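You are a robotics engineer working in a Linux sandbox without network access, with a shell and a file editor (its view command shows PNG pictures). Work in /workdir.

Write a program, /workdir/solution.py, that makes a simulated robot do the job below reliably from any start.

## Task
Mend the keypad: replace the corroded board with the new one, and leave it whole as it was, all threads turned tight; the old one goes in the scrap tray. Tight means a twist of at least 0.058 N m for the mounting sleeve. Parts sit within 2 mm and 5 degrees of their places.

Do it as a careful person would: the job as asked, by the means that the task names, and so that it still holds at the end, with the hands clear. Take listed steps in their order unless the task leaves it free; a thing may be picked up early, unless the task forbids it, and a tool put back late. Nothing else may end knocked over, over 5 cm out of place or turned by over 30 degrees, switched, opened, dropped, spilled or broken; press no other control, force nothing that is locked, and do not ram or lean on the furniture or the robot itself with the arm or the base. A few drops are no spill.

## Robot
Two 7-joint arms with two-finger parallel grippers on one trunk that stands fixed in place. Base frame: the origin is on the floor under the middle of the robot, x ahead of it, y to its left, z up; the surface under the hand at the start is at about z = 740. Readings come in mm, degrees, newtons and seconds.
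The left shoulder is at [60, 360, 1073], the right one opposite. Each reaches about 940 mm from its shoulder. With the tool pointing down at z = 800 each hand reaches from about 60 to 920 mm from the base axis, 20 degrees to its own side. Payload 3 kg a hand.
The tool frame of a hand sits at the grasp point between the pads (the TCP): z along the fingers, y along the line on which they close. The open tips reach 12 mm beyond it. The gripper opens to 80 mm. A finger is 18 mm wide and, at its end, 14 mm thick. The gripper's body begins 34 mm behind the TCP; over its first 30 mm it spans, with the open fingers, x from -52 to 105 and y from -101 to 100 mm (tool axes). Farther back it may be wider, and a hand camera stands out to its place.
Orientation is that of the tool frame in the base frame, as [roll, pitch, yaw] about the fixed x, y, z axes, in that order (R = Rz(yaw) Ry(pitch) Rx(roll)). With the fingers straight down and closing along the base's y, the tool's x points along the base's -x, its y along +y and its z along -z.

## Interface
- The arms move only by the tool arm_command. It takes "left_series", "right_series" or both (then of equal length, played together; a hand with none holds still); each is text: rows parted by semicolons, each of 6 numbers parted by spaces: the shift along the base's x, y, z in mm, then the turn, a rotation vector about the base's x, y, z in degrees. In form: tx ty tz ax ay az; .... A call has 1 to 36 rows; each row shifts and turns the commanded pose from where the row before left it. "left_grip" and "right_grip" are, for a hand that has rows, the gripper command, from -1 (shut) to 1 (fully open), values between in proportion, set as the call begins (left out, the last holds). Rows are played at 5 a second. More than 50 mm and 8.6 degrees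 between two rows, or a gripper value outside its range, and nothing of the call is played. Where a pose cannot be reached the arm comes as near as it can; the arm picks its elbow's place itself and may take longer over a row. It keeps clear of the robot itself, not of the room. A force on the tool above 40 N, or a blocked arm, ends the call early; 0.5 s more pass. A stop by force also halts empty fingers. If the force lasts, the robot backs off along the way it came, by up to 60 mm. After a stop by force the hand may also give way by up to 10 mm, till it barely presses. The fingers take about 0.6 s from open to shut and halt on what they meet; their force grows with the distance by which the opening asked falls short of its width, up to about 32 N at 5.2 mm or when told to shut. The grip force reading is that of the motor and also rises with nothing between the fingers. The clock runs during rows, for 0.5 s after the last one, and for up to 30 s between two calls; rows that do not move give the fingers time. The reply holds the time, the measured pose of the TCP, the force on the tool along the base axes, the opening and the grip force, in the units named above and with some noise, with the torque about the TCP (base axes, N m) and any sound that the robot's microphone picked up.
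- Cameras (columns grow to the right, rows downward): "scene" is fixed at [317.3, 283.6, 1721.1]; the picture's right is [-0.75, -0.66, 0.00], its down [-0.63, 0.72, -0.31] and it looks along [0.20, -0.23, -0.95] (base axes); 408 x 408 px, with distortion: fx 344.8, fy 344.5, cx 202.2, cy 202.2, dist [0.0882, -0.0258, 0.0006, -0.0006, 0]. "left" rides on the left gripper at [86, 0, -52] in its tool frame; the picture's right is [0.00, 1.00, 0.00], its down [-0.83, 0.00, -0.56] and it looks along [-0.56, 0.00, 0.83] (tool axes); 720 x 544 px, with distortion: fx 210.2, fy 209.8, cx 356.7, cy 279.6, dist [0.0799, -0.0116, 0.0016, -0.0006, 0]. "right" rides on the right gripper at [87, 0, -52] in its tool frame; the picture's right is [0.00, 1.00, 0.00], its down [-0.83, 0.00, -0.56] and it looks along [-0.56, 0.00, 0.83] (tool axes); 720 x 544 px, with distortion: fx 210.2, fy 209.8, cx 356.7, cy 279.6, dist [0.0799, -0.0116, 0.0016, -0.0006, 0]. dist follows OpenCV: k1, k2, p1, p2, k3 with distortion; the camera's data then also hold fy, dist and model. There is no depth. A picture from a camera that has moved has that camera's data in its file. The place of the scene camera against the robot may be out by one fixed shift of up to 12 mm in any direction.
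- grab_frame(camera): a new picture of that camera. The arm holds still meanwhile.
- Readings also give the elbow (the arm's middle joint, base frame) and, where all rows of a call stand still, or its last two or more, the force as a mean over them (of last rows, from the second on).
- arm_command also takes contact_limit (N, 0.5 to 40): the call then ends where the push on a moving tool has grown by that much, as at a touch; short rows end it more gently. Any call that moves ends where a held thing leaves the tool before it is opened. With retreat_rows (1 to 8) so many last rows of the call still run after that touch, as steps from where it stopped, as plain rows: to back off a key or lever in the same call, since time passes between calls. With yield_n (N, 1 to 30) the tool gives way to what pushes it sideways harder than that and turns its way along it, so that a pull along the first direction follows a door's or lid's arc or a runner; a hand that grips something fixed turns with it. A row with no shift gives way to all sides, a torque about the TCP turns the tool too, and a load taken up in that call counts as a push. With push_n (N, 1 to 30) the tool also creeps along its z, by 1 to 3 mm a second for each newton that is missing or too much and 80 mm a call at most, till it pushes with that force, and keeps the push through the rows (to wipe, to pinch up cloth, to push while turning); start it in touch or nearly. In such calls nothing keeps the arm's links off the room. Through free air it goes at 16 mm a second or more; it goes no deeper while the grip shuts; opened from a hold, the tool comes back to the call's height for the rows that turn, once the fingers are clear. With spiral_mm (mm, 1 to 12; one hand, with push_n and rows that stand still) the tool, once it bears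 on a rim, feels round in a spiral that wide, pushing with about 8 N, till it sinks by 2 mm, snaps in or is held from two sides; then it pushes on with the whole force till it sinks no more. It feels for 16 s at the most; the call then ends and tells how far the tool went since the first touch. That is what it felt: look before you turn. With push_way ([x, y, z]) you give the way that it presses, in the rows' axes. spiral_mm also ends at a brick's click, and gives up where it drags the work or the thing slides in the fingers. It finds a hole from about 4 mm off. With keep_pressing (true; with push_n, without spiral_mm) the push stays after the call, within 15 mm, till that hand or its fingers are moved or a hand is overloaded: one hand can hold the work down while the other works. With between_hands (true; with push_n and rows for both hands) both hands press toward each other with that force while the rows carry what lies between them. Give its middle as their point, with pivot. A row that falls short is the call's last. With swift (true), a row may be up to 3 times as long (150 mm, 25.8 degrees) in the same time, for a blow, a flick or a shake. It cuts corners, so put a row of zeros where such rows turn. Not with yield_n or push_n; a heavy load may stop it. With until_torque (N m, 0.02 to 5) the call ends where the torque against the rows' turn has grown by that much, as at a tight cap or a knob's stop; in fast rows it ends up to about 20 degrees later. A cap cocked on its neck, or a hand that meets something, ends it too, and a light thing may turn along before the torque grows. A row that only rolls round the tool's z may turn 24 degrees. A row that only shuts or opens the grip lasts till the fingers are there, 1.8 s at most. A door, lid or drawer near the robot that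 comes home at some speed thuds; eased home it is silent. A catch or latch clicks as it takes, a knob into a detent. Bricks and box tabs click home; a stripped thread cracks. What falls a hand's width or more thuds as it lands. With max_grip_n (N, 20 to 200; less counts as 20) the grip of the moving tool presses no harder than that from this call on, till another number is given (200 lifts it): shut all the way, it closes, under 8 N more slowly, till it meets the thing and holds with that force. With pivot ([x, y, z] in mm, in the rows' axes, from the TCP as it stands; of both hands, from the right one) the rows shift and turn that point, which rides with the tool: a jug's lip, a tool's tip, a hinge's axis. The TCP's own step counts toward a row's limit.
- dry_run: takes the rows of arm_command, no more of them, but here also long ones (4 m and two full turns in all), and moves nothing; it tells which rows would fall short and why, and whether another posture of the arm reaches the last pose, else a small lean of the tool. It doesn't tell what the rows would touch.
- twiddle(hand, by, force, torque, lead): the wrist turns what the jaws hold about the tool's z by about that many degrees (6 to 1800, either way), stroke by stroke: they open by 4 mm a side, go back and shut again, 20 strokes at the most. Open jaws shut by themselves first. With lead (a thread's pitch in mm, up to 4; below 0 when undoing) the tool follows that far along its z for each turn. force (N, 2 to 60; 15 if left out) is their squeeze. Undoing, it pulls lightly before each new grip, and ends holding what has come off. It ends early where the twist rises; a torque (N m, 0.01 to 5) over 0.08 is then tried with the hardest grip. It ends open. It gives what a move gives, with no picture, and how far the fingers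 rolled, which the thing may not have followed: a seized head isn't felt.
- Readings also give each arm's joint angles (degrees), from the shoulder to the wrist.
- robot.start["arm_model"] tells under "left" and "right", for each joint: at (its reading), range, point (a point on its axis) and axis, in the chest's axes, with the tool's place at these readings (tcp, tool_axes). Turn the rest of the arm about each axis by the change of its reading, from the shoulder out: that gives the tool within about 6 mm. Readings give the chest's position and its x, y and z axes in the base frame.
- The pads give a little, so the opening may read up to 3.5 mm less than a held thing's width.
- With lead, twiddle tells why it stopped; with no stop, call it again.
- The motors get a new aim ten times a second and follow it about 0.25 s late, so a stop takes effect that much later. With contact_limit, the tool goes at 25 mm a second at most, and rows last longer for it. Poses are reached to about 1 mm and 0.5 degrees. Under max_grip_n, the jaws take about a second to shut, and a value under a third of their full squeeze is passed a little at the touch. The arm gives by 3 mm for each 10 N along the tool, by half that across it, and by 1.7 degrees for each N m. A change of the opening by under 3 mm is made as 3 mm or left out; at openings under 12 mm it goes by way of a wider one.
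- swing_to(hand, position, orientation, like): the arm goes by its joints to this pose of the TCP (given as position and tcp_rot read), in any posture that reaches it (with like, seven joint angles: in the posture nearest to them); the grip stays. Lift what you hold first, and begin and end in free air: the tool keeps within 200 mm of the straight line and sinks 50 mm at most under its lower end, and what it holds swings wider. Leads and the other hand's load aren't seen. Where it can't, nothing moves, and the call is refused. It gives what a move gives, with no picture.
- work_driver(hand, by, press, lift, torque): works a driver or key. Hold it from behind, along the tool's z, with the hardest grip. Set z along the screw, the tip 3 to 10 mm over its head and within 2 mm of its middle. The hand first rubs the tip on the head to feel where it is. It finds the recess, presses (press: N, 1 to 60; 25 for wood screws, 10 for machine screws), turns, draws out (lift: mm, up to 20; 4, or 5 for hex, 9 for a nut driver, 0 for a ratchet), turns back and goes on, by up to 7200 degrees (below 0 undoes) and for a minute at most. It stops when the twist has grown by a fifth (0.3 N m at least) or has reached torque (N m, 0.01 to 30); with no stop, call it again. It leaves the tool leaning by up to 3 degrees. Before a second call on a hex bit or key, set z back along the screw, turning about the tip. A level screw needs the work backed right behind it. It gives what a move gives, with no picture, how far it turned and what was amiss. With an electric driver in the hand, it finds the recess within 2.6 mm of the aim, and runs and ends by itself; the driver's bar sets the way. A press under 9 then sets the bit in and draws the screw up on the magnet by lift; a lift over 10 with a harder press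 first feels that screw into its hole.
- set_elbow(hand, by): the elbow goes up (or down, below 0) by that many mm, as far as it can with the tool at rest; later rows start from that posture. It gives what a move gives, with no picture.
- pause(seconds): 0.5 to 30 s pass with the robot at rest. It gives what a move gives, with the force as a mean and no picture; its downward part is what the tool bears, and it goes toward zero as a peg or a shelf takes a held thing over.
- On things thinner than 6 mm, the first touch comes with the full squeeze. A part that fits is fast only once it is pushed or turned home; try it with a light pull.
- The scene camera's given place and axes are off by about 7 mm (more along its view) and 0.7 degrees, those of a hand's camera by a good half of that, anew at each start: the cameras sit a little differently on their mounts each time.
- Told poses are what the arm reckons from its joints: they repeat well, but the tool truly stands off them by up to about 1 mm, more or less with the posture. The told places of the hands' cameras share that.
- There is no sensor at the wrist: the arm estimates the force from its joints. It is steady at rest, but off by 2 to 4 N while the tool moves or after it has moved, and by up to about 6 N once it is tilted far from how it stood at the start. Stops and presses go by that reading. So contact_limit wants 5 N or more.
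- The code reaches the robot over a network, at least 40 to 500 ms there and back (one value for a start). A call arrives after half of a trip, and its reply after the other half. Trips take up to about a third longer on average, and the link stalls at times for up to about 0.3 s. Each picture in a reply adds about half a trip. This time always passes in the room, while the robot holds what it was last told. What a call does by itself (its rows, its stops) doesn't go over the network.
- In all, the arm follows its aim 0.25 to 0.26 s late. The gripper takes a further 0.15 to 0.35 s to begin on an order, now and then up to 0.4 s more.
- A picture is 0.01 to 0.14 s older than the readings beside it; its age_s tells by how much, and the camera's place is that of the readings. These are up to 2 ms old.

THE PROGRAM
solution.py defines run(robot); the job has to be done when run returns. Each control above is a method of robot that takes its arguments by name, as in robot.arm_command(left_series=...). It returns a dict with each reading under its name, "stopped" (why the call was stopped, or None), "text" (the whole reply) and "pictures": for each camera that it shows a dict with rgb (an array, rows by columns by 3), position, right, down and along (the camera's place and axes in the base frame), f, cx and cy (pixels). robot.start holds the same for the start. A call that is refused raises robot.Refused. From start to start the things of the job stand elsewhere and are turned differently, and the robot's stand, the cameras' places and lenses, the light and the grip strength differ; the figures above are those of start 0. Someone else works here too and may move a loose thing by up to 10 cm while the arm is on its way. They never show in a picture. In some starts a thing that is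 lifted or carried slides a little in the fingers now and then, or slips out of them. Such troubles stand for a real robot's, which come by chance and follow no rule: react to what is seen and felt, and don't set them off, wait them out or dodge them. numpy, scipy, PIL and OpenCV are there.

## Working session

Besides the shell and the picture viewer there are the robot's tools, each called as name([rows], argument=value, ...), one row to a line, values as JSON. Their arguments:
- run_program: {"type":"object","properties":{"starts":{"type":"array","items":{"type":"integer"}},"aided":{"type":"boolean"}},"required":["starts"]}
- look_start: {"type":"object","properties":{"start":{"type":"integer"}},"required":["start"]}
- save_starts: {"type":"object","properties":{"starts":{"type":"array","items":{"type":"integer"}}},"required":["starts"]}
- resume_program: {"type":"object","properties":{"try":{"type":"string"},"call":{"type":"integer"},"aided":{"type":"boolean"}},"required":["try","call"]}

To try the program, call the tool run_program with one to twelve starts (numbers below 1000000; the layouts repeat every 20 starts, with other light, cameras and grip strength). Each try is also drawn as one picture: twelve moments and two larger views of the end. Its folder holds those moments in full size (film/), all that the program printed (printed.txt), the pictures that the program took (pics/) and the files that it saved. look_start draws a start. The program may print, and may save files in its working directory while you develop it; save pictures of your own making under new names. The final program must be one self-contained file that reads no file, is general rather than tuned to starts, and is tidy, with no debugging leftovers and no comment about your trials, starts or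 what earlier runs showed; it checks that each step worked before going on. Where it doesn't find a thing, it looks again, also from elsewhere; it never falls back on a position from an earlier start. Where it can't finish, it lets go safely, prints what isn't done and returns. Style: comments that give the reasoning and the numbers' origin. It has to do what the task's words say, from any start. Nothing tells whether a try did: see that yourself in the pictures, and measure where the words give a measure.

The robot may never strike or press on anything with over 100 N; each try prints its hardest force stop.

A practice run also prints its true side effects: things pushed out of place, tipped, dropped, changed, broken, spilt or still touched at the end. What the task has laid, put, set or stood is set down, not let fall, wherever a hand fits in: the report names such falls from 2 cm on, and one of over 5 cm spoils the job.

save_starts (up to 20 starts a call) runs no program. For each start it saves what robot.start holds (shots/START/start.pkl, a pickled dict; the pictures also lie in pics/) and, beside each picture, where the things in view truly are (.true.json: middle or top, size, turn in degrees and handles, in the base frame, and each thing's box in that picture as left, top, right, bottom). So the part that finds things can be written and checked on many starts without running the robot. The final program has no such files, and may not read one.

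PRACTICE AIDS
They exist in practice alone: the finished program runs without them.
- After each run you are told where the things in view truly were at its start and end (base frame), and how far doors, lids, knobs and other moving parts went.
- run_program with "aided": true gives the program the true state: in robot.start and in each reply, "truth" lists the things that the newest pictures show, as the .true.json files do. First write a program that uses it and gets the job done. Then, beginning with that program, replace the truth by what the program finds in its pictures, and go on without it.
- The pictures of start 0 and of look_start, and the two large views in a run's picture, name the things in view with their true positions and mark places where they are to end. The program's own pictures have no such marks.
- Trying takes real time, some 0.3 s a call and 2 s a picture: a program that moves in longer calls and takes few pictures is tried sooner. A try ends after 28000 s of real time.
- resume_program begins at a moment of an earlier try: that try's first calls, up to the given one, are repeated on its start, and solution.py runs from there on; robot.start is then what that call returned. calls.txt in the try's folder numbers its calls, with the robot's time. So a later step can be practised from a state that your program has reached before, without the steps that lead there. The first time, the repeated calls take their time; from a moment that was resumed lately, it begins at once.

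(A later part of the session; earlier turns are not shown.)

```bash
cd /workdir && cat src/50_job.py
```

```text
# ---------------------------------------------------------------- the job

TRAVEL = 88.0   # an empty hand's height over the bench: its tips clear the sleeves by 16 mm
CARRY = 44.0    # a carried part's: 14 mm over a parked sleeve, and no far way to fall
SPARE = 12.0    # how far a carried part keeps above the studs, in case it slides
STROKE = 180.0  # three flats of a sleeve's hexagon

# The lowest points of a hand above its fingers: its body, the camera and its bracket.
UNDERSIDE = np.vstack([lattice((-31, 0, 31), np.linspace(-101, 101, 21), [34]),
                       lattice((-104, -86), (-20, 0, 20), [40]), [(52, 0, 34)]])


class Job:
    def __init__(self, robot):
        self.left, self.right = Hand(robot, "left"), Hand(robot, "right")
        self.panel, self.tray = shut_panel(), tray()
        self.sleeves = {side: sleeve(side) for side in STUDS}
        self.plate, self.retainer = plate(), retainer()
        self.new = board("new board", GREEN, (145, 30, (0.25, 1), (15, 200)))
        self.old = board("corroded board", EITHER, (52, 16, (0.3, 1), (25, 150)))
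        self.working = None     # the hand that is over the work
        self.held = None        # the pose in that hand of the part that it holds

    @property
    def bench(self):
        return self.panel.pose[2, 3]

    def over(self, x, y, z, yaw=0.0):
        return self.panel.pose @ pose((x, y, z), yaw)

    def other(self, hand):
        return self.left if hand is self.right else self.right

    def seated(self, part, seat):
        return np.linalg.norm((part.pose - self.panel.pose @ seat)[:3, 3]) < 4

    # ------------------------------------------------------------ getting about

    def travel(self, hand, T, opening=None):
        """Takes an empty hand up, across and down to T."""
        if self.working not in (None, hand):
            self.rest(self.working)
        self.working = hand
        high = self.bench + TRAVEL
        stops = [T]
        if apart(hand.aim, T) > 25 or abs(wrap(yaw_of(T) - yaw_of(hand.aim))) > 20:
            stops = [at_height(S, high) for S in (hand.aim, T) if S[2, 3] < high - 1] + [T]
            if hand.aim[2, 3] < high - 1:   # the fingers may still be round something
                hand.move(stops.pop(0))
        if hand.move(*stops, opening=opening):
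            raise Mishap("the hand was stopped on its way")

    def rest(self, hand):
        """Out of the other hand's way, beside the panel."""
        self.working = None
        self.travel(hand, self.over(-130, 400 * hand.sign, 150))
        self.working = None

    def flying(self, part, T):
        """T at the height at which the part is carried there."""
        studs = apply(inv(T) @ self.panel.pose, [(0, y, 0) for y in STUDS.values()])
        gap = np.linalg.norm(np.maximum(np.abs(studs[:, :2]) - part.half, 0), axis=1).min()
        return at_height(T, self.bench + max(CARRY, STUD_TOP + SPARE - 0.6 * max(gap - 12, 0)))

    def carry(self, hand, part, T):
        """Takes the held part across to T."""
        there = self.flying(part, T) @ inv(self.held)
        here = self.flying(part, levelled(hand.aim @ self.held)) @ inv(self.held)
        across = [self.flying(part, S @ self.held) @ inv(self.held) for S in hand.path(here, there, 12)]
        if hand.move(here, *across, T @ inv(self.held), pace=15):
            raise Mishap("it was stopped on its way")

    def headroom(self, T):
        """How far the hand's body stays above what it is over, with the hand at T."""
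        points = apply(inv(self.panel.pose) @ T, UNDERSIDE)
        ground = np.where((np.abs(points[:, :2]) < (46, 160)).all(axis=1), 30.0, 16.0)
        posts = [((0, y), STUD_TOP) for y in STUDS.values()]
        for part in self.sleeves.values():
            if part.pose is not None:
                foot = apply(inv(self.panel.pose), part.pose[:3, 3])
                posts.append((foot[:2], foot[2] + 30))
        for middle, top in posts:
            ground = np.maximum(ground, top * (np.linalg.norm(points[:, :2] - middle, axis=1) < 24))
        return float((points[:, 2] - ground).min())

    # ------------------------------------------------------------ finding things

    def survey(self):
        """Finds the panel, and calibrates each camera over its own sleeve."""
        for hand in (self.left, self.right):
            lookout = pose((420, 240 * hand.sign, BENCH + 240))
            hand.move(at_height(lookout, max(hand.place[2], BENCH + 270)), lookout, opening=80)
            for shift in (0, -40, -80):     # dark things behind the pads can mislead
                if shift:
                    hand.move(pose((shift, 0, 0)) @ lookout)
                if hand.find_pads():
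                    break
        for x, y in ((420, 240), (360, 120), (480, 120), (420, 360)):
            self.left.move(pose((x, y, BENCH + 240)))
            found = search(self.left.look(), self.panel, BENCH, np.arange(-45, 46, 3), enough=0.5)
            if found:
                break
        else:
            raise Trouble("the panel is not to be seen")
        self.panel.pose = found[0][0]
        self.working = self.right
        for hand in (self.left, self.right):
            self.calibrate(hand)

    def calibrate(self, hand):
        for x in (-60, -90, -30):
            self.travel(hand, self.over(x, STUDS[hand.side] / 2, 130))
            found = search(hand.look(), self.panel, self.bench, yaw_of(self.panel.pose) + np.arange(-3, 4), enough=0.5)
            if not found:
                continue
            self.panel.pose, views = found[0][0], []
            for yaw, opening in ((-120, 80), (-30, 50), (60, 26)):
                hand.move(self.over(0, STUDS[hand.side], 100, yaw * hand.sign), opening=opening)
                views.append(hand.look())
            T = hand.calibrate(views, self.panel.shape, self.panel.pose)
            if T is not None:
                self.panel.pose = T
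                return
        raise Trouble(f"the {hand.side} camera cannot be calibrated")

    def track_panel(self, view, shape, screens=()):
        """The panel has 2 mm of play in its fixture, and each arm errs in its own
        way, so it is measured afresh from wherever a hand is about to work."""
        T, share = fit([view], shape, self.panel.pose, (0.7, 0.7, 3, 30, 30, 2), (8, 6) + NEAR, screens)
        good = share > 0.5 and apart(T, self.panel.pose) < 6 and abs(T[2, 3] - self.bench) < 3
        if good:
            self.panel.pose = levelled(T)
        return good

    def recognise(self, view, part, T, screens=()):
        """The part's pose if it is within a few millimetres of T, else None."""
        level = T[2, 3]
        T, share = fit([view], part.shape, T, LOOSE, WIDE, screens)
        if tilt_of(T) < (8 if part.period == 60 else 2):    # within the fit's own scatter
            if part.period == 60 and abs(T[2, 3] - level) < 3:
                # A sleeve is too small to show its distance to better than 1 mm.
                sight = T[:3, 3] + (0, 0, 15) - view.eye
                T = pose(sight * (level - T[2, 3]) / sight[2]) @ T
            T, share = fit([view], part.shape, levelled(T), LEVEL, NEAR, screens)
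        return T if share > 0.55 else None

    def seek(self, part, hand, near):
        """Looks for the part from above the pose near, then from all round."""
        x, y, _ = apply(inv(self.panel.pose), near[:3, 3])
        other = self.other(hand)
        lookouts = [(hand, min(x, 40) - 50, y, 170), (hand, -150, y, 210),
                    (hand, -20, 280 * hand.sign, 210), (hand, -130, 0, 210), (hand, -20, 0, 170),
                    (other, -130, 250 * other.sign, 210), (hand, -150, 380 * hand.sign, 210)]
        twins = [twin.pose for twin in self.sleeves.values() if twin is not part and part.period == 60]
        part.pose = None
        for looker, x, y, z in lookouts:
            if not looker.reaches(self.over(x, y, z)):
                continue
            self.travel(looker, self.over(x, y, z), 80)
            view = looker.look()
            for level in (0, 28):   # on the bench, or on the panel
                found = [T for T, _ in search(view, part, self.bench + level, stiffness=LOOSE, enough=0.65)
                         if -8 < T[2, 3] - self.bench < 60 and tilt_of(T) < 50
                         and all(apart(T, twin) > 12 for twin in twins)]
                if found:
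                    part.pose = found[0]
                    return
        raise Trouble(f"the {part.name} is not to be found")

    def reserve(self, hand, part, x, y):
        """Finds the part a spot on the bare bench before the panel, near (x, y)."""
        taken = [other.outline(T) for other in (self.panel, *self.sleeves.values(), self.plate, self.retainer)
                 for T in (other.pose, other.spot) if other is not part and T is not None]
        places = lattice(np.arange(BENCH_EDGE + 20 + part.half[0], -60, 5), np.arange(-350, 400, 5), [0])
        spots = [self.over(*p) for p in sorted(places, key=lambda p: np.hypot(p[0] - x, p[1] - y))]
        # 10 mm to spare; a sleeve needs more, being narrower than the fingers.
        half = np.maximum(np.add(part.half, 10), (22, 30))
        for look_y in (y, 200 * hand.sign):
            self.travel(hand, self.over(-130, look_y, 200), 80)
            room = Plan(hand.look(), self.bench).room(taken)
            part.spot = next((T for T in spots if hand.reaches(T) and room(T, half)), None)
            if part.spot is not None:
                return
        raise Trouble(f"there is no room for the {part.name}")

    # ------------------------------------------------------------ handling parts

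    def choose_grasp(self, hand, part, goal):
        """A hand and a grasp that the wrist allows at both ends: the given hand if
        it can, with the most headroom, and turned least, away from the leaflet."""
        def cost(choice):
            arm, grasp, _ = choice
            ends = [part.pose @ grasp] + ([] if part.period == 60 else [goal @ grasp])
            if not all(arm.reaches(T) for T in ends):
                return np.inf
            turns = sum((yaw_of(T) / 90) ** 2 + max(abs(arm.winding(T)) - 100, 0) / 50 for T in ends)
            return 30 * (arm is not hand) + turns + max(8 - self.headroom(ends[0]), 0)
        best = min(((arm, *grasp) for arm in (self.left, self.right) for grasp in part.grasps), key=cost)
        if cost(best) == np.inf:
            raise Trouble(f"the {part.name} is out of reach")
        return best

    def approach(self, hand, part, goal):
        """Brings a hand just over the part, which may have been moved since it was
        last seen, and returns that hand with its grasp."""
        for _ in range(6):
            hand, grasp, width = self.choose_grasp(hand, part, goal)
            self.travel(hand, part.pose @ raised(grasp, 28), width + 7)
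            T = self.recognise(hand.look(), part, part.pose)
            if T is None:
                self.seek(part, hand, part.pose)
                continue
            near = apart(T, part.pose) < 5 and np.linalg.norm(turn_between(T, part.pose)) < 8
            part.pose = T
            if near:
                return hand, grasp, width
        raise Mishap("it does not lie still")

    def grip(self, hand, part, grasp, width):
        hand.move(part.pose @ raised(grasp, 13))
        up = part.pose[:3, 2]
        if hand.feel(-13 * up, 7):
            if (hand.place - (part.pose @ grasp)[:3, 3]) @ up > 2.5:
                raise Mishap("the fingers met something")
            hand.move(pose(0.7 * up) @ hand.aim, free=False)
        hand.shut()
        if abs(hand.opening - width) > 2.2:
            raise Mishap("the fingers did not close on its handle")
        hand.load = width
        # Closing centres the handle between the pads and squares it to them.
        off = (inv(hand.pose) @ part.pose @ grasp)[:3, 3]
        self.held = pose((off[0], 0, off[2])) @ inv(grasp)

    def check_hold(self, hand, part):
        """Looks where the part is in the hand now: it may have slid."""
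        view, fits = hand.look(), []
        for drop in (0, 5, 10):
            def terms(x):
                return [(view, part.shape, view.hand @ moved(x) @ raised(self.held, -drop))]
            x = adjust(terms, (0.5, 1.5, 0.5, 1.5, 0.4, 1.0), WIDE)
            match = Match(*terms(x)[0], 2)
            fits.append((match.hits() / max(25, match.count), moved(x) @ raised(self.held, -drop)))
            if fits[-1][0] > 0.8:
                break
        share, held = max(fits, key=lambda item: item[0])
        if share < 0.5:
            raise Mishap("it has shifted in the fingers")
        self.held = held
        return view

    def fetch(self, hand, part, goal):
        """Picks the part up, straight to the height at which it is carried."""
        if not hand.load:
            hand, grasp, width = self.approach(hand, part, goal)
            if part is self.retainer and self.seated(part, RETAINER_SEAT):
                self.unclip(grasp, width)
            else:
                self.grip(hand, part, grasp, width)
        start = hand.aim @ self.held
        rise = max(self.flying(part, start)[2, 3] - start[2, 3], 5)
        if hand.feel((0, 0, min(rise, 18)), 15):
            raise Mishap("it sticks")
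        hand.move(at_height(hand.aim @ self.held, start[2, 3] + rise) @ inv(self.held), pace=15)
        self.check_hold(hand, part)
        return hand

    def aimed(self, part, goal):
        """The goal; for a sleeve, turned so that the hand ends at yaw 0."""
        return pose(goal[:3, 3], yaw_of(self.held)) if part.period == 60 else goal

    def set_down(self, hand, part, goal):
        goal = self.aimed(part, goal)
        self.carry(hand, part, raised(goal, 16))
        self.check_hold(hand, part)
        hand.move(raised(goal, 7) @ inv(self.held))
        if not hand.feel((0, 0, -14)):
            raise Mishap("it finds nothing to stand on")
        part.pose = pose((*(hand.pose @ self.held)[:2, 3], goal[2, 3]), yaw_of(goal))
        self.let_go(hand)

    def let_go(self, hand):
        hand.open(hand.opening + 8)
        hand.move(raised(hand.aim, 28), pace=15)

    def insert(self, hand, part, seat, top, landmarks):
        """Lowers the part to its seat over pins or studs whose tips are at the height top."""
        lead = top - seat[2, 3]
        self.carry(hand, part, raised(self.aimed(part, self.panel.pose @ seat), lead + SPARE))
        for _ in range(4):
            view = self.check_hold(hand, part)
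            if landmarks is not None:
                self.track_panel(view, landmarks, [(part.shape, view.hand @ self.held)])
            goal = self.aimed(part, self.panel.pose @ seat) @ inv(self.held)
            hand.settle(raised(goal, lead + 3))
            hand.feel((0, 0, -lead - 7))
            if hand.place[2] - goal[2, 3] > 3:
                hand.play([hand.aim] * 5, push_n=6, spiral_mm=3, push_way=[0, 0, -1])
            if hand.place[2] - goal[2, 3] < 3:
                part.pose = self.aimed(part, self.panel.pose @ seat)
                return
            hand.move(at_height(hand.aim, goal[2, 3] + lead + SPARE), pace=8)
        raise Mishap("it does not go on")

    def confirm(self, hand, part, within):
        """Looks whether the part lies where it was left."""
        goal = part.pose
        T = self.recognise(hand.look(), part, goal)
        part.pose = goal if T is None else T
        if T is None or apart(T, goal) > within or abs(T[2, 3] - goal[2, 3]) > 3 or tilt_of(T) > 3:
            raise Mishap("it does not lie where it should")

    def attempt(self, part, action):
        """Runs the action, and begins it afresh after a mishap."""
        for _ in range(6):
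            try:
                return action()
            except Mishap as mishap:
                print(f"{part.name}: {mishap}")
                self.put_aside(part, isinstance(mishap, Slip))
        raise Trouble(f"the {part.name} keeps going wrong")

    def put_aside(self, part, lost):
        """Empties the working hand after a mishap, and finds the part again."""
        hand = self.working
        if hand.load:
            try:
                self.carry(hand, part, raised(self.aimed(part, part.spot), 25))
                hand.feel((0, 0, -35))
            except Mishap:
                pass
            lost = True
        self.let_go(hand)
        if lost:
            self.seek(part, hand, hand.pose)

    def park(self, hand, part):
        def action():
            arm = self.fetch(hand, part, part.spot)
            self.set_down(arm, part, part.spot)
            self.confirm(arm, part, 8)
        self.attempt(part, action)

    def mount(self, hand, part, seat, top, landmarks):
        def action():
            arm = self.fetch(hand, part, self.panel.pose @ seat)
            self.insert(arm, part, seat, top, landmarks)
            if part is self.retainer:
                self.clip(arm)
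            self.let_go(arm)
            self.confirm(arm, part, 2.5)
        self.attempt(part, action)

    # ------------------------------------------------------------ the retainer's push fit

    def unclip(self, grasp, width):
        """The retainer holds on harder than the housing weighs, so the left hand
        presses on both rims while the right one pulls. It stands as near as the
        hands' brackets allow, leaning away, and presses a little toward the
        fixture's end, whose friction helps."""
        left, right = self.left, self.right
        lean = pose(turn=(-20, 0, 0)) @ pose(yaw=-90)
        try:
            left.move(self.over(0, 160, 110) @ lean, self.over(0, 48, 58) @ lean, opening=56, pace=25)
            if not left.feel((0, 0, -22)):
                raise Mishap("the housing's rim is not where it should be")
            way = self.panel.pose[:3, :3] @ (0, -0.42, -0.91)
            left.play([left.aim] * 8, push_n=30, push_way=way.round(3).tolist(), keep_pressing=True)
            seen = self.recognise(right.look(), self.retainer, self.retainer.pose)
            self.retainer.pose = self.retainer.pose if seen is None else seen
            self.grip(right, self.retainer, grasp, width)
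            start = right.pose
            for _ in range(14):
                stopped = right.move(raised(right.aim, 1.5), free=False)
                if right.heard("pop"):
                    return
                if stopped or right.place[2] - start[2, 3] > 4:     # the housing comes along
                    break
            right.move(start, pace=2, free=False)
            right.open(width + 7)
            raise Mishap("it does not come off")
        finally:
            left.move(left.pose @ pose((0, 0, 25)), self.over(0, 160, 110) @ lean,
                      self.over(-130, 400, 150), pace=25)

    def clip(self, hand):
        """Presses the retainer home, which it tells by a click."""
        for _ in range(20):
            if hand.heard("click"):
                return hand.move(hand.pose, free=False)
            if hand.move(raised(hand.aim, -1.0), free=False):
                break
        raise Mishap("it does not click home")

    # ------------------------------------------------------------ threads

    def stroke_ends(self, hand, part):
        """The hand's poses at a stroke's clockwise and anticlockwise end, both
        square to the flats and well within the wrist's range."""
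        yaw = wrap(yaw_of(part.pose), 60) - 30 * hand.sign
        yaw = yaw_of(part.pose) + 60 * round((-30 * hand.sign - yaw_of(part.pose)) / 60)
        grip = raised(part.pose, 20.5)[:3, 3]
        return pose(grip, yaw - STROKE / 2), pose(grip, yaw + STROKE / 2)

    def unscrew(self, hand):
        part = self.sleeves[hand.side]
        self.reserve(hand, part, -92, 150 if hand is self.left else -70)
        self.approach(hand, part, part.spot)
        start, _ = self.stroke_ends(hand, part)
        hand.move(raised(start, 28), start, opening=24)
        for k in range(8):
            if k:
                hand.open(24)
                hand.roll(-STROKE)
                hand.move(raised(start, min(THREAD, k * PITCH * STROKE / 360)))
            hand.shut()
            hand.roll(STROKE, PITCH)
        hand.load, self.held = 14, pose((0, 0, -20.5))
        part.pose = hand.aim @ self.held
        self.park(hand, part)

    def screw(self, hand):
        part = self.sleeves[hand.side]
        self.mount(hand, part, pose((0, STUDS[hand.side], SLEEVE_SEAT + THREAD)), STUD_TOP, plate_shape(PLATE_SEAT[2, 3]))
        _, start = self.stroke_ends(hand, part)
        hand.move(raised(start, 28), start, opening=24)
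        for k in range(12):
            hand.shut(20)
            flats, end = hand.opening, hand.winding(start) - STROKE
            while hand.winding(hand.aim) - end > 5:
                stopped = hand.roll(end - hand.winding(hand.aim), PITCH, 12, until_torque=0.2)
                for _ in range(3 if stopped else 0):
                    if hand.opening < flats + 0.35:
                        hand.roll(-8)
                if hand.opening >= flats + 0.35:
                    print("tight after", k, hand.winding(start) - hand.winding(hand.aim))
                    self.let_go(hand)
                    part.pose = pose((*part.pose[:2, 3], self.bench + SLEEVE_SEAT), yaw_of(hand.aim))
                    return self.recognise(hand.look(), part, part.pose)
            hand.open(24)
            hand.roll(hand.winding(start) - hand.winding(hand.aim))
            hand.move(raised(start, -min(THREAD, (k + 1) * PITCH * STROKE / 360)))
        raise Trouble("not tight")

    # ------------------------------------------------------------ the steps

    def look_at_housing(self, hand, y, yaw=0.0):
        self.travel(hand, self.over(0, y, 66, yaw), 60)
        if not self.track_panel(hand.look(), housing_shape()):
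            print("housing not seen")

    def remove_sleeves(self):
        for side, y in STUDS.items():
            self.sleeves[side].pose = self.over(0, y, SLEEVE_SEAT)
        self.unscrew(self.right)

    def remove_plate(self):
        self.reserve(self.left, self.plate, -178, 150)
        self.plate.pose = self.panel.pose @ PLATE_SEAT
        self.park(self.left, self.plate)

    def remove_retainer(self):
        self.reserve(self.right, self.retainer, -98, 35)
        self.look_at_housing(self.right, -70)
        self.retainer.pose = self.panel.pose @ RETAINER_SEAT
        self.park(self.right, self.retainer)

    def scrap_old_board(self):
        self.seek(self.tray, self.left, self.over(0, 290, 0))
        self.old.pose = self.panel.pose @ BOARD_SEAT
        self.old.spot = pose((*self.tray.pose[:2, 3], self.bench + 3), wrap(yaw_of(self.tray.pose), 180))
        self.park(self.left, self.old)

    def fit_new_board(self):
        self.reserve(self.right, self.new, -190, -100)
        self.look_at_housing(self.right, -70)
        self.seek(self.new, self.right, self.over(-40, -270, 0))
        self.mount(self.right, self.new, BOARD_SEAT, PIN_TOP, housing_shape())

    def fit_retainer(self):
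        self.mount(self.right, self.retainer, RETAINER_SEAT, PIN_TOP + 3, housing_shape())

    def fit_plate(self):
        self.look_at_housing(self.left, 15)
        self.mount(self.left, self.plate, PLATE_SEAT, STUD_TOP, None)

    def steps(self):
        return [("find the panel", self.survey),
                ("take off the right sleeve", self.remove_sleeves),
                ("take off the left sleeve", lambda: self.unscrew(self.left)),
                ("take off the back plate", self.remove_plate),
                ("take out the retainer", self.remove_retainer),
                ("put the corroded board in the scrap tray", self.scrap_old_board),
                ("put in the new board", self.fit_new_board),
                ("put back the retainer", self.fit_retainer),
                ("put back the back plate", self.fit_plate),
                ("screw the left sleeve tight", lambda: self.screw(self.left)),
                ("screw the right sleeve tight", lambda: self.screw(self.right))]


def run(robot):
    job = Job(robot)
    for name, step in job.steps():
        step()
    job.rest(job.working)
```

```bash
cd /workdir && cat src/20_vision.py src/30_parts.py
```

```text
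# ---------------------------------------------------------------- seeing
# Things are placed by laying their known edges onto the edges of a picture.

# What tells an edge's inner side from its outer one, as weights of R, G, B.
LIGHT = np.array([1, 1, 1]) / 3
DARK = -LIGHT
GREEN = np.array([-0.7, 1.0, -0.3])
ORANGE = np.array([0.6, -0.1, -0.5])
YELLOW = np.array([0.4, 0.3, -0.7])
BLUE = np.array([-0.7, -0.3, 1.0])
RED = np.array([0.8, -0.5, -0.3])
EITHER = np.zeros(3)    # any change of colour will do


def stroke(a, b, colour, step):
    """Points along an edge, each with the edge's direction and its colour."""
    a, b = np.asarray(a, float), np.asarray(b, float)
    count = max(1, int(np.linalg.norm(b - a) / step))
    at = (np.arange(count) + 0.5) / count
    return np.c_[a + np.outer(at, b - a), np.tile(np.r_[unit(b - a), colour], (count, 1))]


class Shape:
    """Edges to look for, and convex solids that may hide them."""

    def __init__(self):
        self.fixed = np.zeros((0, 9))
        self.solids, self.bodies = [], []

    def line(self, a, b, colour, step=1.5):
        """An edge with the given colour on its left, going from a to b."""
        self.fixed = np.vstack([self.fixed, stroke(a, b, colour, step)])
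        return self

    def outline(self, corners, z, colour, step=1.5):
        for a, b in zip(corners, np.roll(corners, -1, axis=0)):
            self.line((*a, z), (*b, z), colour, step)
        return self

    def solid(self, corners, z0, z1):
        """A prism, kept as the planes that bound it."""
        side = np.roll(corners, -1, axis=0) - corners
        out = unit(np.c_[side[:, 1], -side[:, 0], np.zeros(len(side))])
        normals = np.vstack([out, (0, 0, 1), (0, 0, -1)])
        offsets = np.r_[(out[:, :2] * corners).sum(axis=1), z1, -z0]
        self.solids.append((normals, offsets))
        return self

    def body(self, corners, z0, z1, colour, step=1.5):
        """A prism of one colour all over, which shows by its silhouette."""
        self.bodies.append((corners, z0, z1, colour, step))
        return self.solid(corners, z0, z1)

    def edges(self, eye):
        """Points, directions and colours of the edges as seen from eye."""
        found = [self.fixed]
        for corners, z0, z1, colour, step in self.bodies:
            ends = np.roll(corners, -1, axis=0)
            side, sight = ends - corners, eye[:2] - corners
            faces = side[:, 1] * sight[:, 0] > side[:, 0] * sight[:, 1]
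            # A side that faces the eye ends at its foot, any other at its top.
            level = np.where(faces, z0 if eye[2] > z0 else z1, z1 if eye[2] > z0 else z0)
            for a, b, z, then in zip(corners, ends, level, np.roll(level, -1)):
                found.append(stroke((*a, z), (*b, z), colour, step))
                if abs(then - z) > step:
                    found.append(stroke((*b, z), (*b, then), colour, step))
        found = np.vstack(found)
        return found[:, :3], found[:, 3:6], found[:, 6:]

    def hides(self, points, eye, grow=-0.15):
        """Which points lie behind a solid. Solids are shrunk a little by
        default, lest they hide their own edges."""
        hidden = np.zeros(len(points), bool)
        for normals, offsets in self.solids:
            room = offsets + grow - points @ normals.T
            rate = (eye - points) @ normals.T
            at = room / np.where(np.abs(rate) < 1e-9, 1e-9, rate)
            enter = np.where(rate < -1e-9, at, 0).max(axis=1)
            leave = np.where(rate >= -1e-9, at, 1).min(axis=1)
            hidden |= enter < leave
        return hidden


def gripper(opening):
    """The pads' edges and the hand's bulk, in the hand's frame (see Hand).
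    All sizes are measured in the hand cameras' pictures."""
    shape = Shape()
    for side in (1, -1):
        for ends in (((-9.1, 7.5, -9.15), (-9.1, 0.5, -9.15)), ((-9.1, 9.26, 5.2), (-9.1, 9.26, -8.8)),
                     ((6.7, 8.2, 5.65), (-7.3, 8.2, 5.65)), ((8.5, 1, 5.55), (8.5, 7.5, 5.55))):
            a, b = (np.add(p, (0, opening / 2, 0)) * (1, side, 1) for p in ends[::side])
            shape.line(a, b, DARK, 1.0)
        for inner, outer, half, z0, z1 in ((-0.5, 14, 8.8, -9, 5.5), (7, 20, 8.4, 5.5, 14), (11, 27, 10, 14, 40)):
            across = sorted((side * (opening / 2 + inner), side * (opening / 2 + outer)))
            shape.solid(rect(-half, half, *across), z0, z1)
    return shape.solid(rect(-28, 28, -105, 105), 36, 100)


def camera_pose(picture):
    T = pose(picture["position"])
    axes = np.c_[picture["right"], picture["down"], picture["along"]]
    T[:3, :3] = Rotation.from_matrix(axes).as_matrix()
    return T


class View:
    """One picture from a hand's camera, with that hand's pose and opening."""

    def __init__(self, picture, hand, mount, opening):
        self.hand, self.camera, self.fingers = hand, hand @ mount, gripper(opening)
        self.K = np.array([[picture["f"], 0, picture["cx"]],
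                           [0, picture.get("fy", picture["f"]), picture["cy"]], [0, 0, 1]])
        self.dist = np.array(picture.get("dist", np.zeros(5)), float)
        # Most of what is seen is the grey bench: making that a neutral 128
        # takes out exposure and colour cast.
        rgb = np.asarray(picture["rgb"], np.float32)
        few = rgb[:int(0.65 * len(rgb)):4, ::4].reshape(-1, 3)
        grey = few[(np.ptp(few, axis=1) < 0.3 * few.max(axis=1)) & (few.max(axis=1) > 50)]
        gain = 128 / np.median(grey, axis=0) if len(grey) > 200 else np.ones(3)
        self.image = cv2.GaussianBlur(rgb * gain.astype(np.float32), (0, 0), 0.6)

    @property
    def eye(self):
        return self.camera[:3, 3]

    def project(self, points):
        """Pixels of points in the base frame; NaN outside the field of view."""
        q = apply(inv(self.camera), points)
        z = np.where(q[..., 2] > 1, q[..., 2], np.nan)
        x, y = q[..., 0] / z, q[..., 1] / z
        k1, k2, p1, p2, k3 = self.dist
        r = x * x + y * y
        r = np.where(r < 3.5, r, np.nan)    # farther out the lens model folds back
        g = 1 + r * (k1 + r * (k2 + r * k3))
        return np.stack([self.K[0, 0] * (x * g + 2 * p1 * x * y + p2 * (r + 2 * x * x)) + self.K[0, 2],
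                         self.K[1, 1] * (y * g + p1 * (r + 2 * y * y) + 2 * p2 * x * y) + self.K[1, 2]], -1)

    def sample(self, pixels):
        at = np.nan_to_num(pixels, nan=-10).astype(np.float32)
        return cv2.remap(self.image, at[..., 0], at[..., 1], cv2.INTER_LINEAR,
                         borderMode=cv2.BORDER_REPLICATE)

    def inside(self, pixels, margin=4):
        rows, columns = self.image.shape[:2]
        u, v = pixels[..., 0], pixels[..., 1]
        return (u > margin) & (v > margin) & (u < columns - margin) & (v < rows - margin)

    def screened(self, points, screens=()):
        """Which points the fingers hide, or other shapes at their poses."""
        hidden = np.zeros(len(points), bool)
        for shape, T in ((self.fingers, self.hand), *screens):
            hidden |= shape.hides(apply(inv(T), points), apply(inv(T), self.eye), 0.7)
        return hidden

    def edges(self, shape, T, screens=()):
        """The shape's edges that this view can show with the shape at T."""
        eye = apply(inv(T), self.eye)
        points, along, colour = shape.edges(eye)
        keep = self.inside(self.project(apply(T, points)))
        if shape is not self.fingers:
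            keep &= ~shape.hides(points, eye) & ~self.screened(apply(T, points), screens)
        return points[keep], along[keep], colour[keep]


def step_height(fall, colour):
    """How much of a fall of colour across an edge is of the kind expected."""
    return np.where(colour.any(axis=-1), (fall * colour).sum(axis=-1), 0.4 * np.linalg.norm(fall, axis=-1))


class Match:
    """A shape's visible edge points and how far the picture's edges lie off them."""

    def __init__(self, view, shape, T, reach, screens=()):
        self.points, along, colour = view.edges(shape, T, screens)
        self.pixel, self.count = view.project(apply(T, self.points)), len(self.points)
        self.normal, self.off, self.weight = np.zeros((0, 2)), np.zeros(0), np.zeros(0)
        if not self.count:
            return
        tangent = np.nan_to_num(unit(view.project(apply(T, self.points + 0.1 * along)) - self.pixel))
        self.normal = np.c_[-tangent[:, 1], tangent[:, 0]]
        # Colour profiles across the edge, in half pixels, three side by side.
        steps = np.arange(-reach - 1, reach + 1.01, 0.5)
        across = self.pixel[:, None] + steps[:, None] * self.normal[:, None]
        profile = sum(view.sample(across + side * tangent[:, None]) for side in (-1, 0, 1)) / 3
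        fall, steps = profile[:, :-2] - profile[:, 2:], steps[1:-1]
        strength = step_height(fall, colour[:, None])
        # The clearest step wins, with a leaning to the nearest.
        middle = strength[:, 1:-1]
        peak = (middle >= strength[:, :-2]) & (middle > strength[:, 2:])
        worth = np.where(peak, np.sqrt(np.maximum(middle, 0)) * np.exp(-(steps[1:-1] / reach) ** 2), 0)
        k, n = worth.argmax(axis=1) + 1, np.arange(self.count)
        # Grain makes steps of up to about 2 grey levels.
        self.weight = np.clip((strength[n, k] - 2) / 5, 0, 1) * (worth.max(axis=1) > 0)
        # Colour is blurred more than brightness, so the whole change places the edge.
        change = np.linalg.norm(fall, axis=-1)
        near = np.clip(k[:, None] + np.arange(-2, 3), 1, len(steps) - 2)
        k = near[n, change[n[:, None], near].argmax(axis=1)]
        a, b, c = change[n, k - 1], change[n, k], change[n, k + 1]
        self.off = steps[k] + 0.25 * np.clip((c - a) / np.maximum(2 * b - a - c, 1e-6), -1, 1)

    def hits(self, within=0.9):
        return float((np.minimum(1, 2 * self.weight) * (np.abs(self.off) < within)).sum())


def adjust(terms, stiffness, reaches, screens=()):
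    """Least squares over a few numbers x. terms(x) lists (view, shape, pose),
    and stiffness (pixels for each unit) ties x to zero. Edges are sought anew
    at each reach (pixels), and those far off the rest are dropped."""
    x = np.zeros(len(stiffness))
    prior = np.diag(np.square(stiffness))
    for reach in reaches:
        matches = [Match(view, shape, T, reach, screens) for view, shape, T in terms(x)]

        def shifts(x):
            return np.nan_to_num(np.concatenate([
                ((view.project(apply(T, m.points)) - m.pixel) * m.normal).sum(axis=1)
                for (view, _, T), m in zip(terms(x), matches)]))

        off = np.concatenate([m.off for m in matches])
        weight = np.concatenate([m.weight for m in matches])
        J = np.stack([shifts(x + d) / 0.01 for d in 0.01 * np.eye(len(x))], axis=1)
        step = np.zeros(len(x))
        for width in (1.0, 0.7, 0.5, 0.4):
            w = weight / (1 + ((off - J @ step) / (0.6 * width * reach)) ** 2) ** 2
            step = np.linalg.solve(J.T @ (w[:, None] * J) + prior, J.T @ (w * off) - prior @ x)
        x = x + step
    return x


# How freely a pose may give in a fit: along and about the thing's x, y and z.
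LEVEL = (0.1, 0.1, 3, 20, 20, 0.1)
LOOSE = (0.1, 0.1, 0.3, 0.1, 0.1, 0.1)
WIDE, NEAR = (10, 8, 6, 4, 3, 2, 2), (5, 4, 3, 2, 2)


def fit(views, shape, T, stiffness=LEVEL, reaches=NEAR, screens=()):
    """The pose near T that suits the views, and the share of edges found there."""
    T = T @ moved(adjust(lambda x: [(view, shape, T @ moved(x)) for view in views], stiffness, reaches, screens))
    matches = [Match(view, shape, T, 2, screens) for view in views]
    return T, sum(m.hits() for m in matches) / max(25, sum(m.count for m in matches))


def best_shift(view, shape, T, shifts, gap=3.0):
    """A coarse search: of the given shifts of T, the one at which the colours
    on the two sides of the edges, gap pixels out, differ most as they should."""
    points, along, colour = view.edges(shape, T)
    if len(points) < 10:
        return 0.0, T
    some = slice(None, None, 1 + len(points) // 120)
    placed = apply(T, points[some])
    tangent = unit(view.project(apply(T, points[some] + 0.1 * along[some])) - view.project(placed))
    normal = gap * np.c_[-tangent[:, 1], tangent[:, 0]]
    pixels = view.project(placed + shifts[:, None])
    height = step_height(view.sample(pixels - normal) - view.sample(pixels + normal), colour[some])
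    score = np.clip(height, -10, 20).mean(axis=1)
    return score.max(), pose(shifts[score.argmax()]) @ T


def lattice(*axes):
    """Every point that takes one value from each axis, as an array of rows."""
    return np.stack(np.meshgrid(*axes, indexing="ij"), -1).reshape(-1, len(axes)).astype(float)


class Plan:
    """A view redrawn from straight above, true for things at the height z."""
    CELL = 2.0
    XS, YS = np.arange(150, 960, CELL), np.arange(-640, 760, CELL)

    def __init__(self, view, z):
        self.view = view
        self.points = lattice(self.XS, self.YS, [z]).reshape(len(self.XS), len(self.YS), 3)
        pixels = view.project(self.points)
        self.seen = view.inside(pixels)
        hsv = cv2.cvtColor(np.maximum(view.sample(pixels), 1), cv2.COLOR_RGB2HSV)
        self.hue, self.saturation, self.value = hsv.transpose(2, 0, 1)

    def tinted(self, tint):
        hue, spread, saturation, value = tint
        return (self.seen & (np.abs(wrap(self.hue - hue)) <= spread)
                & (self.saturation >= saturation[0]) & (self.saturation <= saturation[1])
                & (self.value >= value[0]) & (self.value <= value[1]))

    def spots(self, tint, area):
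        """The middles of patches of this tint whose area (mm2) is in the range."""
        mask = cv2.morphologyEx(self.tinted(tint).astype(np.uint8), cv2.MORPH_CLOSE, np.ones((3, 3)))
        count, labels, stats, _ = cv2.connectedComponentsWithStats(mask)
        middles = []
        for k in range(1, count):
            if area[0] <= stats[k, cv2.CC_STAT_AREA] * self.CELL ** 2 <= area[1]:
                patch = self.points[labels == k]
                middles.append(np.r_[cv2.minAreaRect(patch[:, :2].astype(np.float32))[0], patch[0, 2]])
        return middles

    def room(self, taken):
        """A test whether a rectangle (pose, half sizes) shows bare bench all over
        and misses the outlines in taken."""
        bare = self.seen & (self.saturation < 0.25) & (self.value > 70) & (self.value < 195)
        bare = cv2.morphologyEx(bare.astype(np.uint8), cv2.MORPH_CLOSE, np.ones((2, 2)))
        for corners in taken:
            cv2.fillConvexPoly(bare, self.cells(corners)[:, ::-1], 0)

        def free(T, half):
            spread = lattice(*(np.linspace(-h, h, int(h / 2) + 1) for h in half), [0])
            rows, columns = self.cells(apply(T, spread)).T
            return bool(bare[rows, columns].all())
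        return free

    def cells(self, points):
        at = np.round((points[:, :2] - (self.XS[0], self.YS[0])) / self.CELL)
        return np.clip(at, 0, (len(self.XS) - 1, len(self.YS) - 1)).astype(np.int32)


# ---------------------------------------------------------------- the parts
# Sizes are measured in pictures of the parts. A part's origin is the middle of
# its underside; x runs across the panel, away from the robot, and y along it.
# The panel's own origin is on the bench under its middle.

BENCH = 740.0               # given with the task; refined when the panel is found
STUDS = {"left": 112.0, "right": -132.0}
STUD_TOP, PIN_TOP = 44.0, 24.0
BOARD_SEAT, RETAINER_SEAT = pose((0, -70, 15)), pose((0, -70, 17))
PLATE_SEAT = pose((0, 0, 28))
SLEEVE_SEAT = 29.5          # screwed home
PITCH, THREAD = 1.0, 3.3    # a sleeve rises 1 mm a turn and is free after 3.3 mm
BENCH_EDGE = -245.0         # the bench's front edge, from the panel's middle


class Part:
    """A thing, and where it was last seen.
    tint: hue, its spread, and the ranges of saturation and brightness of a
      patch that gives the thing away; area: that patch's range of size, mm2;
      mark: where the patch's middle is on the thing.
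    grasps: poses of the hand on the thing, each with the width held there.
    period: the turn after which the thing looks the same."""

    def __init__(self, name, shape, tint, area, mark, half=(0, 0), grasps=(), period=360):
        self.name, self.shape, self.tint, self.area = name, shape, tint, area
        self.mark, self.half, self.grasps, self.period = np.array(mark, float), half, grasps, period
        self.pose = None    # None while it is not known
        self.spot = None    # a place on the bench that is kept free for it

    def outline(self, T):
        x, y = self.half
        return apply(T, np.c_[rect(-x, x, -y, y), np.zeros(4)])


def plate_shape(z=0.0):
    shape = Shape().outline(rounded(36, 150, 12.8), z + 1.5, EITHER, 3).solid(rounded(36, 150, 12.8), z, z + 1.5)
    shape.outline(rect(-14.1, 14.1, -92.1, -27.9), z + 1.5, LIGHT, 2)                   # label
    shape.outline(ring(0, 15, 8.2), z + 15.2, DARK).outline(ring(0, 15, 15.1, 24), z + 15.5, EITHER, 3)
    return shape.solid(ring(0, 15, 15), z, z + 15.2)                                    # boss


def shut_panel():
    """Found by the yellow label on its fixture."""
    shape = plate_shape(PLATE_SEAT[2, 3])
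    for y in STUDS.values():
        shape.outline(ring(0, y, 3.4, 12), SLEEVE_SEAT + 29.6, DARK)                    # a sleeve's bore
        shape.solid(ring(0, y, 7.9), SLEEVE_SEAT, SLEEVE_SEAT + 29.4)
    return Part("panel", shape, (50, 12, (0.55, 1), (60, 400)), (250, 1400), (-51, 0, 8), (59, 180))


def housing_shape():
    """What stays in the open housing: brass hub, white box and the studs' collars."""
    shape = Shape().outline(ring(0, 15, 20.1, 32), 24.8, YELLOW, 2).outline(rect(-4.15, 4.15, 10.85, 19.15), 24.8, DARK, 1)
    shape.outline(rect(-14, 14, 42, 78), 24.5, LIGHT, 2)
    for y in STUDS.values():
        shape.outline(ring(0, y, 6.95, 24), 27.8, LIGHT).solid(ring(0, y, 2.8, 8), 28, STUD_TOP)
    return shape


def sleeve(side):
    """A hexagon 14 mm across flats and 30 mm tall, chamfered at both ends,
    held by its upper half."""
    shape = Shape().body(ring(0, 0, 7.9, 6), 0.8, 29.4, EITHER, 1.0).outline(ring(0, 0, 3.4, 12), 29.6, DARK)
    return Part(side + " sleeve", shape, (44, 14, (0.4, 1), (20, 400)), (80, 1500), (0, 0, 15), (8, 8),
                [(pose((0, 0, 20.5), yaw), 14) for yaw in range(-120, 240, 60)], 60)


# The fingers reach 12 mm past the hand's point. The grasps below keep them just
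# off the surface round the handle.

def plate():
    """Held by its round boss, found by its white label."""
    return Part("back plate", plate_shape(), (0, 180, (0, 0.2), (165, 999)), (500, 2600), (0, -60, 1.5), (36, 150),
                [(pose((0, 15, 14.4), yaw), 30) for yaw in range(-135, 181, 45)])


def retainer():
    """Held by the ends of its tab: a finger does not fit between tab and can.
    The pads sit 3 mm off the tab's middle to miss the pin beside it."""
    window = np.array([(-18, -31), (-1, -31), (-1, -43), (22, -43), (22, 22), (-18, 22)], float)
    shape = Shape().outline(rounded(27, 46, 3), 2.5, ORANGE, 2).outline(window, 2.5, -ORANGE, 2)
    shape.outline(rect(-12.8, 8.8, 23.1, 31.7), 10.4, EITHER, 2).solid(rect(-12.8, 8.8, 23.1, 31.7), 0, 10.4)
    return Part("retainer", shape, (21, 9, (0.55, 1), (70, 400)), (1200, 6500), (0, 0, 2.5), (27, 46),
                [(pose((-2, 24, 15), yaw), 22) for yaw in (90, -90)])


def board(name, colour, tint):
    """Held by its shielding can. The holes would also fit the wrong way round:
    only the white connector tells its ends apart."""
    shape = Shape().outline(rect(-26, 26, -45, 45), 1.6, colour, 2)
    shape.outline(rect(-9, 9, -11, 11), 12, EITHER).solid(rect(-9, 9, -11, 11), 0, 12)
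    shape.outline(rect(0, 20, -42, -35), 3, LIGHT, 1.0)
    for side in (1, -1):
        shape.outline(ring(14 * side, 37 * side, 2.4, 8), 1.6, -colour)
    return Part(name, shape, tint, (1200, 6500), (0, 0, 2), (26, 45),
                [(pose((0, 0, 14.3), yaw), 18 if yaw % 180 else 22) for yaw in (0, 90, -90, 180)])


def tray():
    shape = Shape().body(rect(-55, 55, -75, 75), 0, 28, RED, 3)
    return Part("scrap tray", shape, (0, 11, (0.55, 1), (35, 400)), (7000, 40000), (0, 0, 14), (55, 75), period=180)
```

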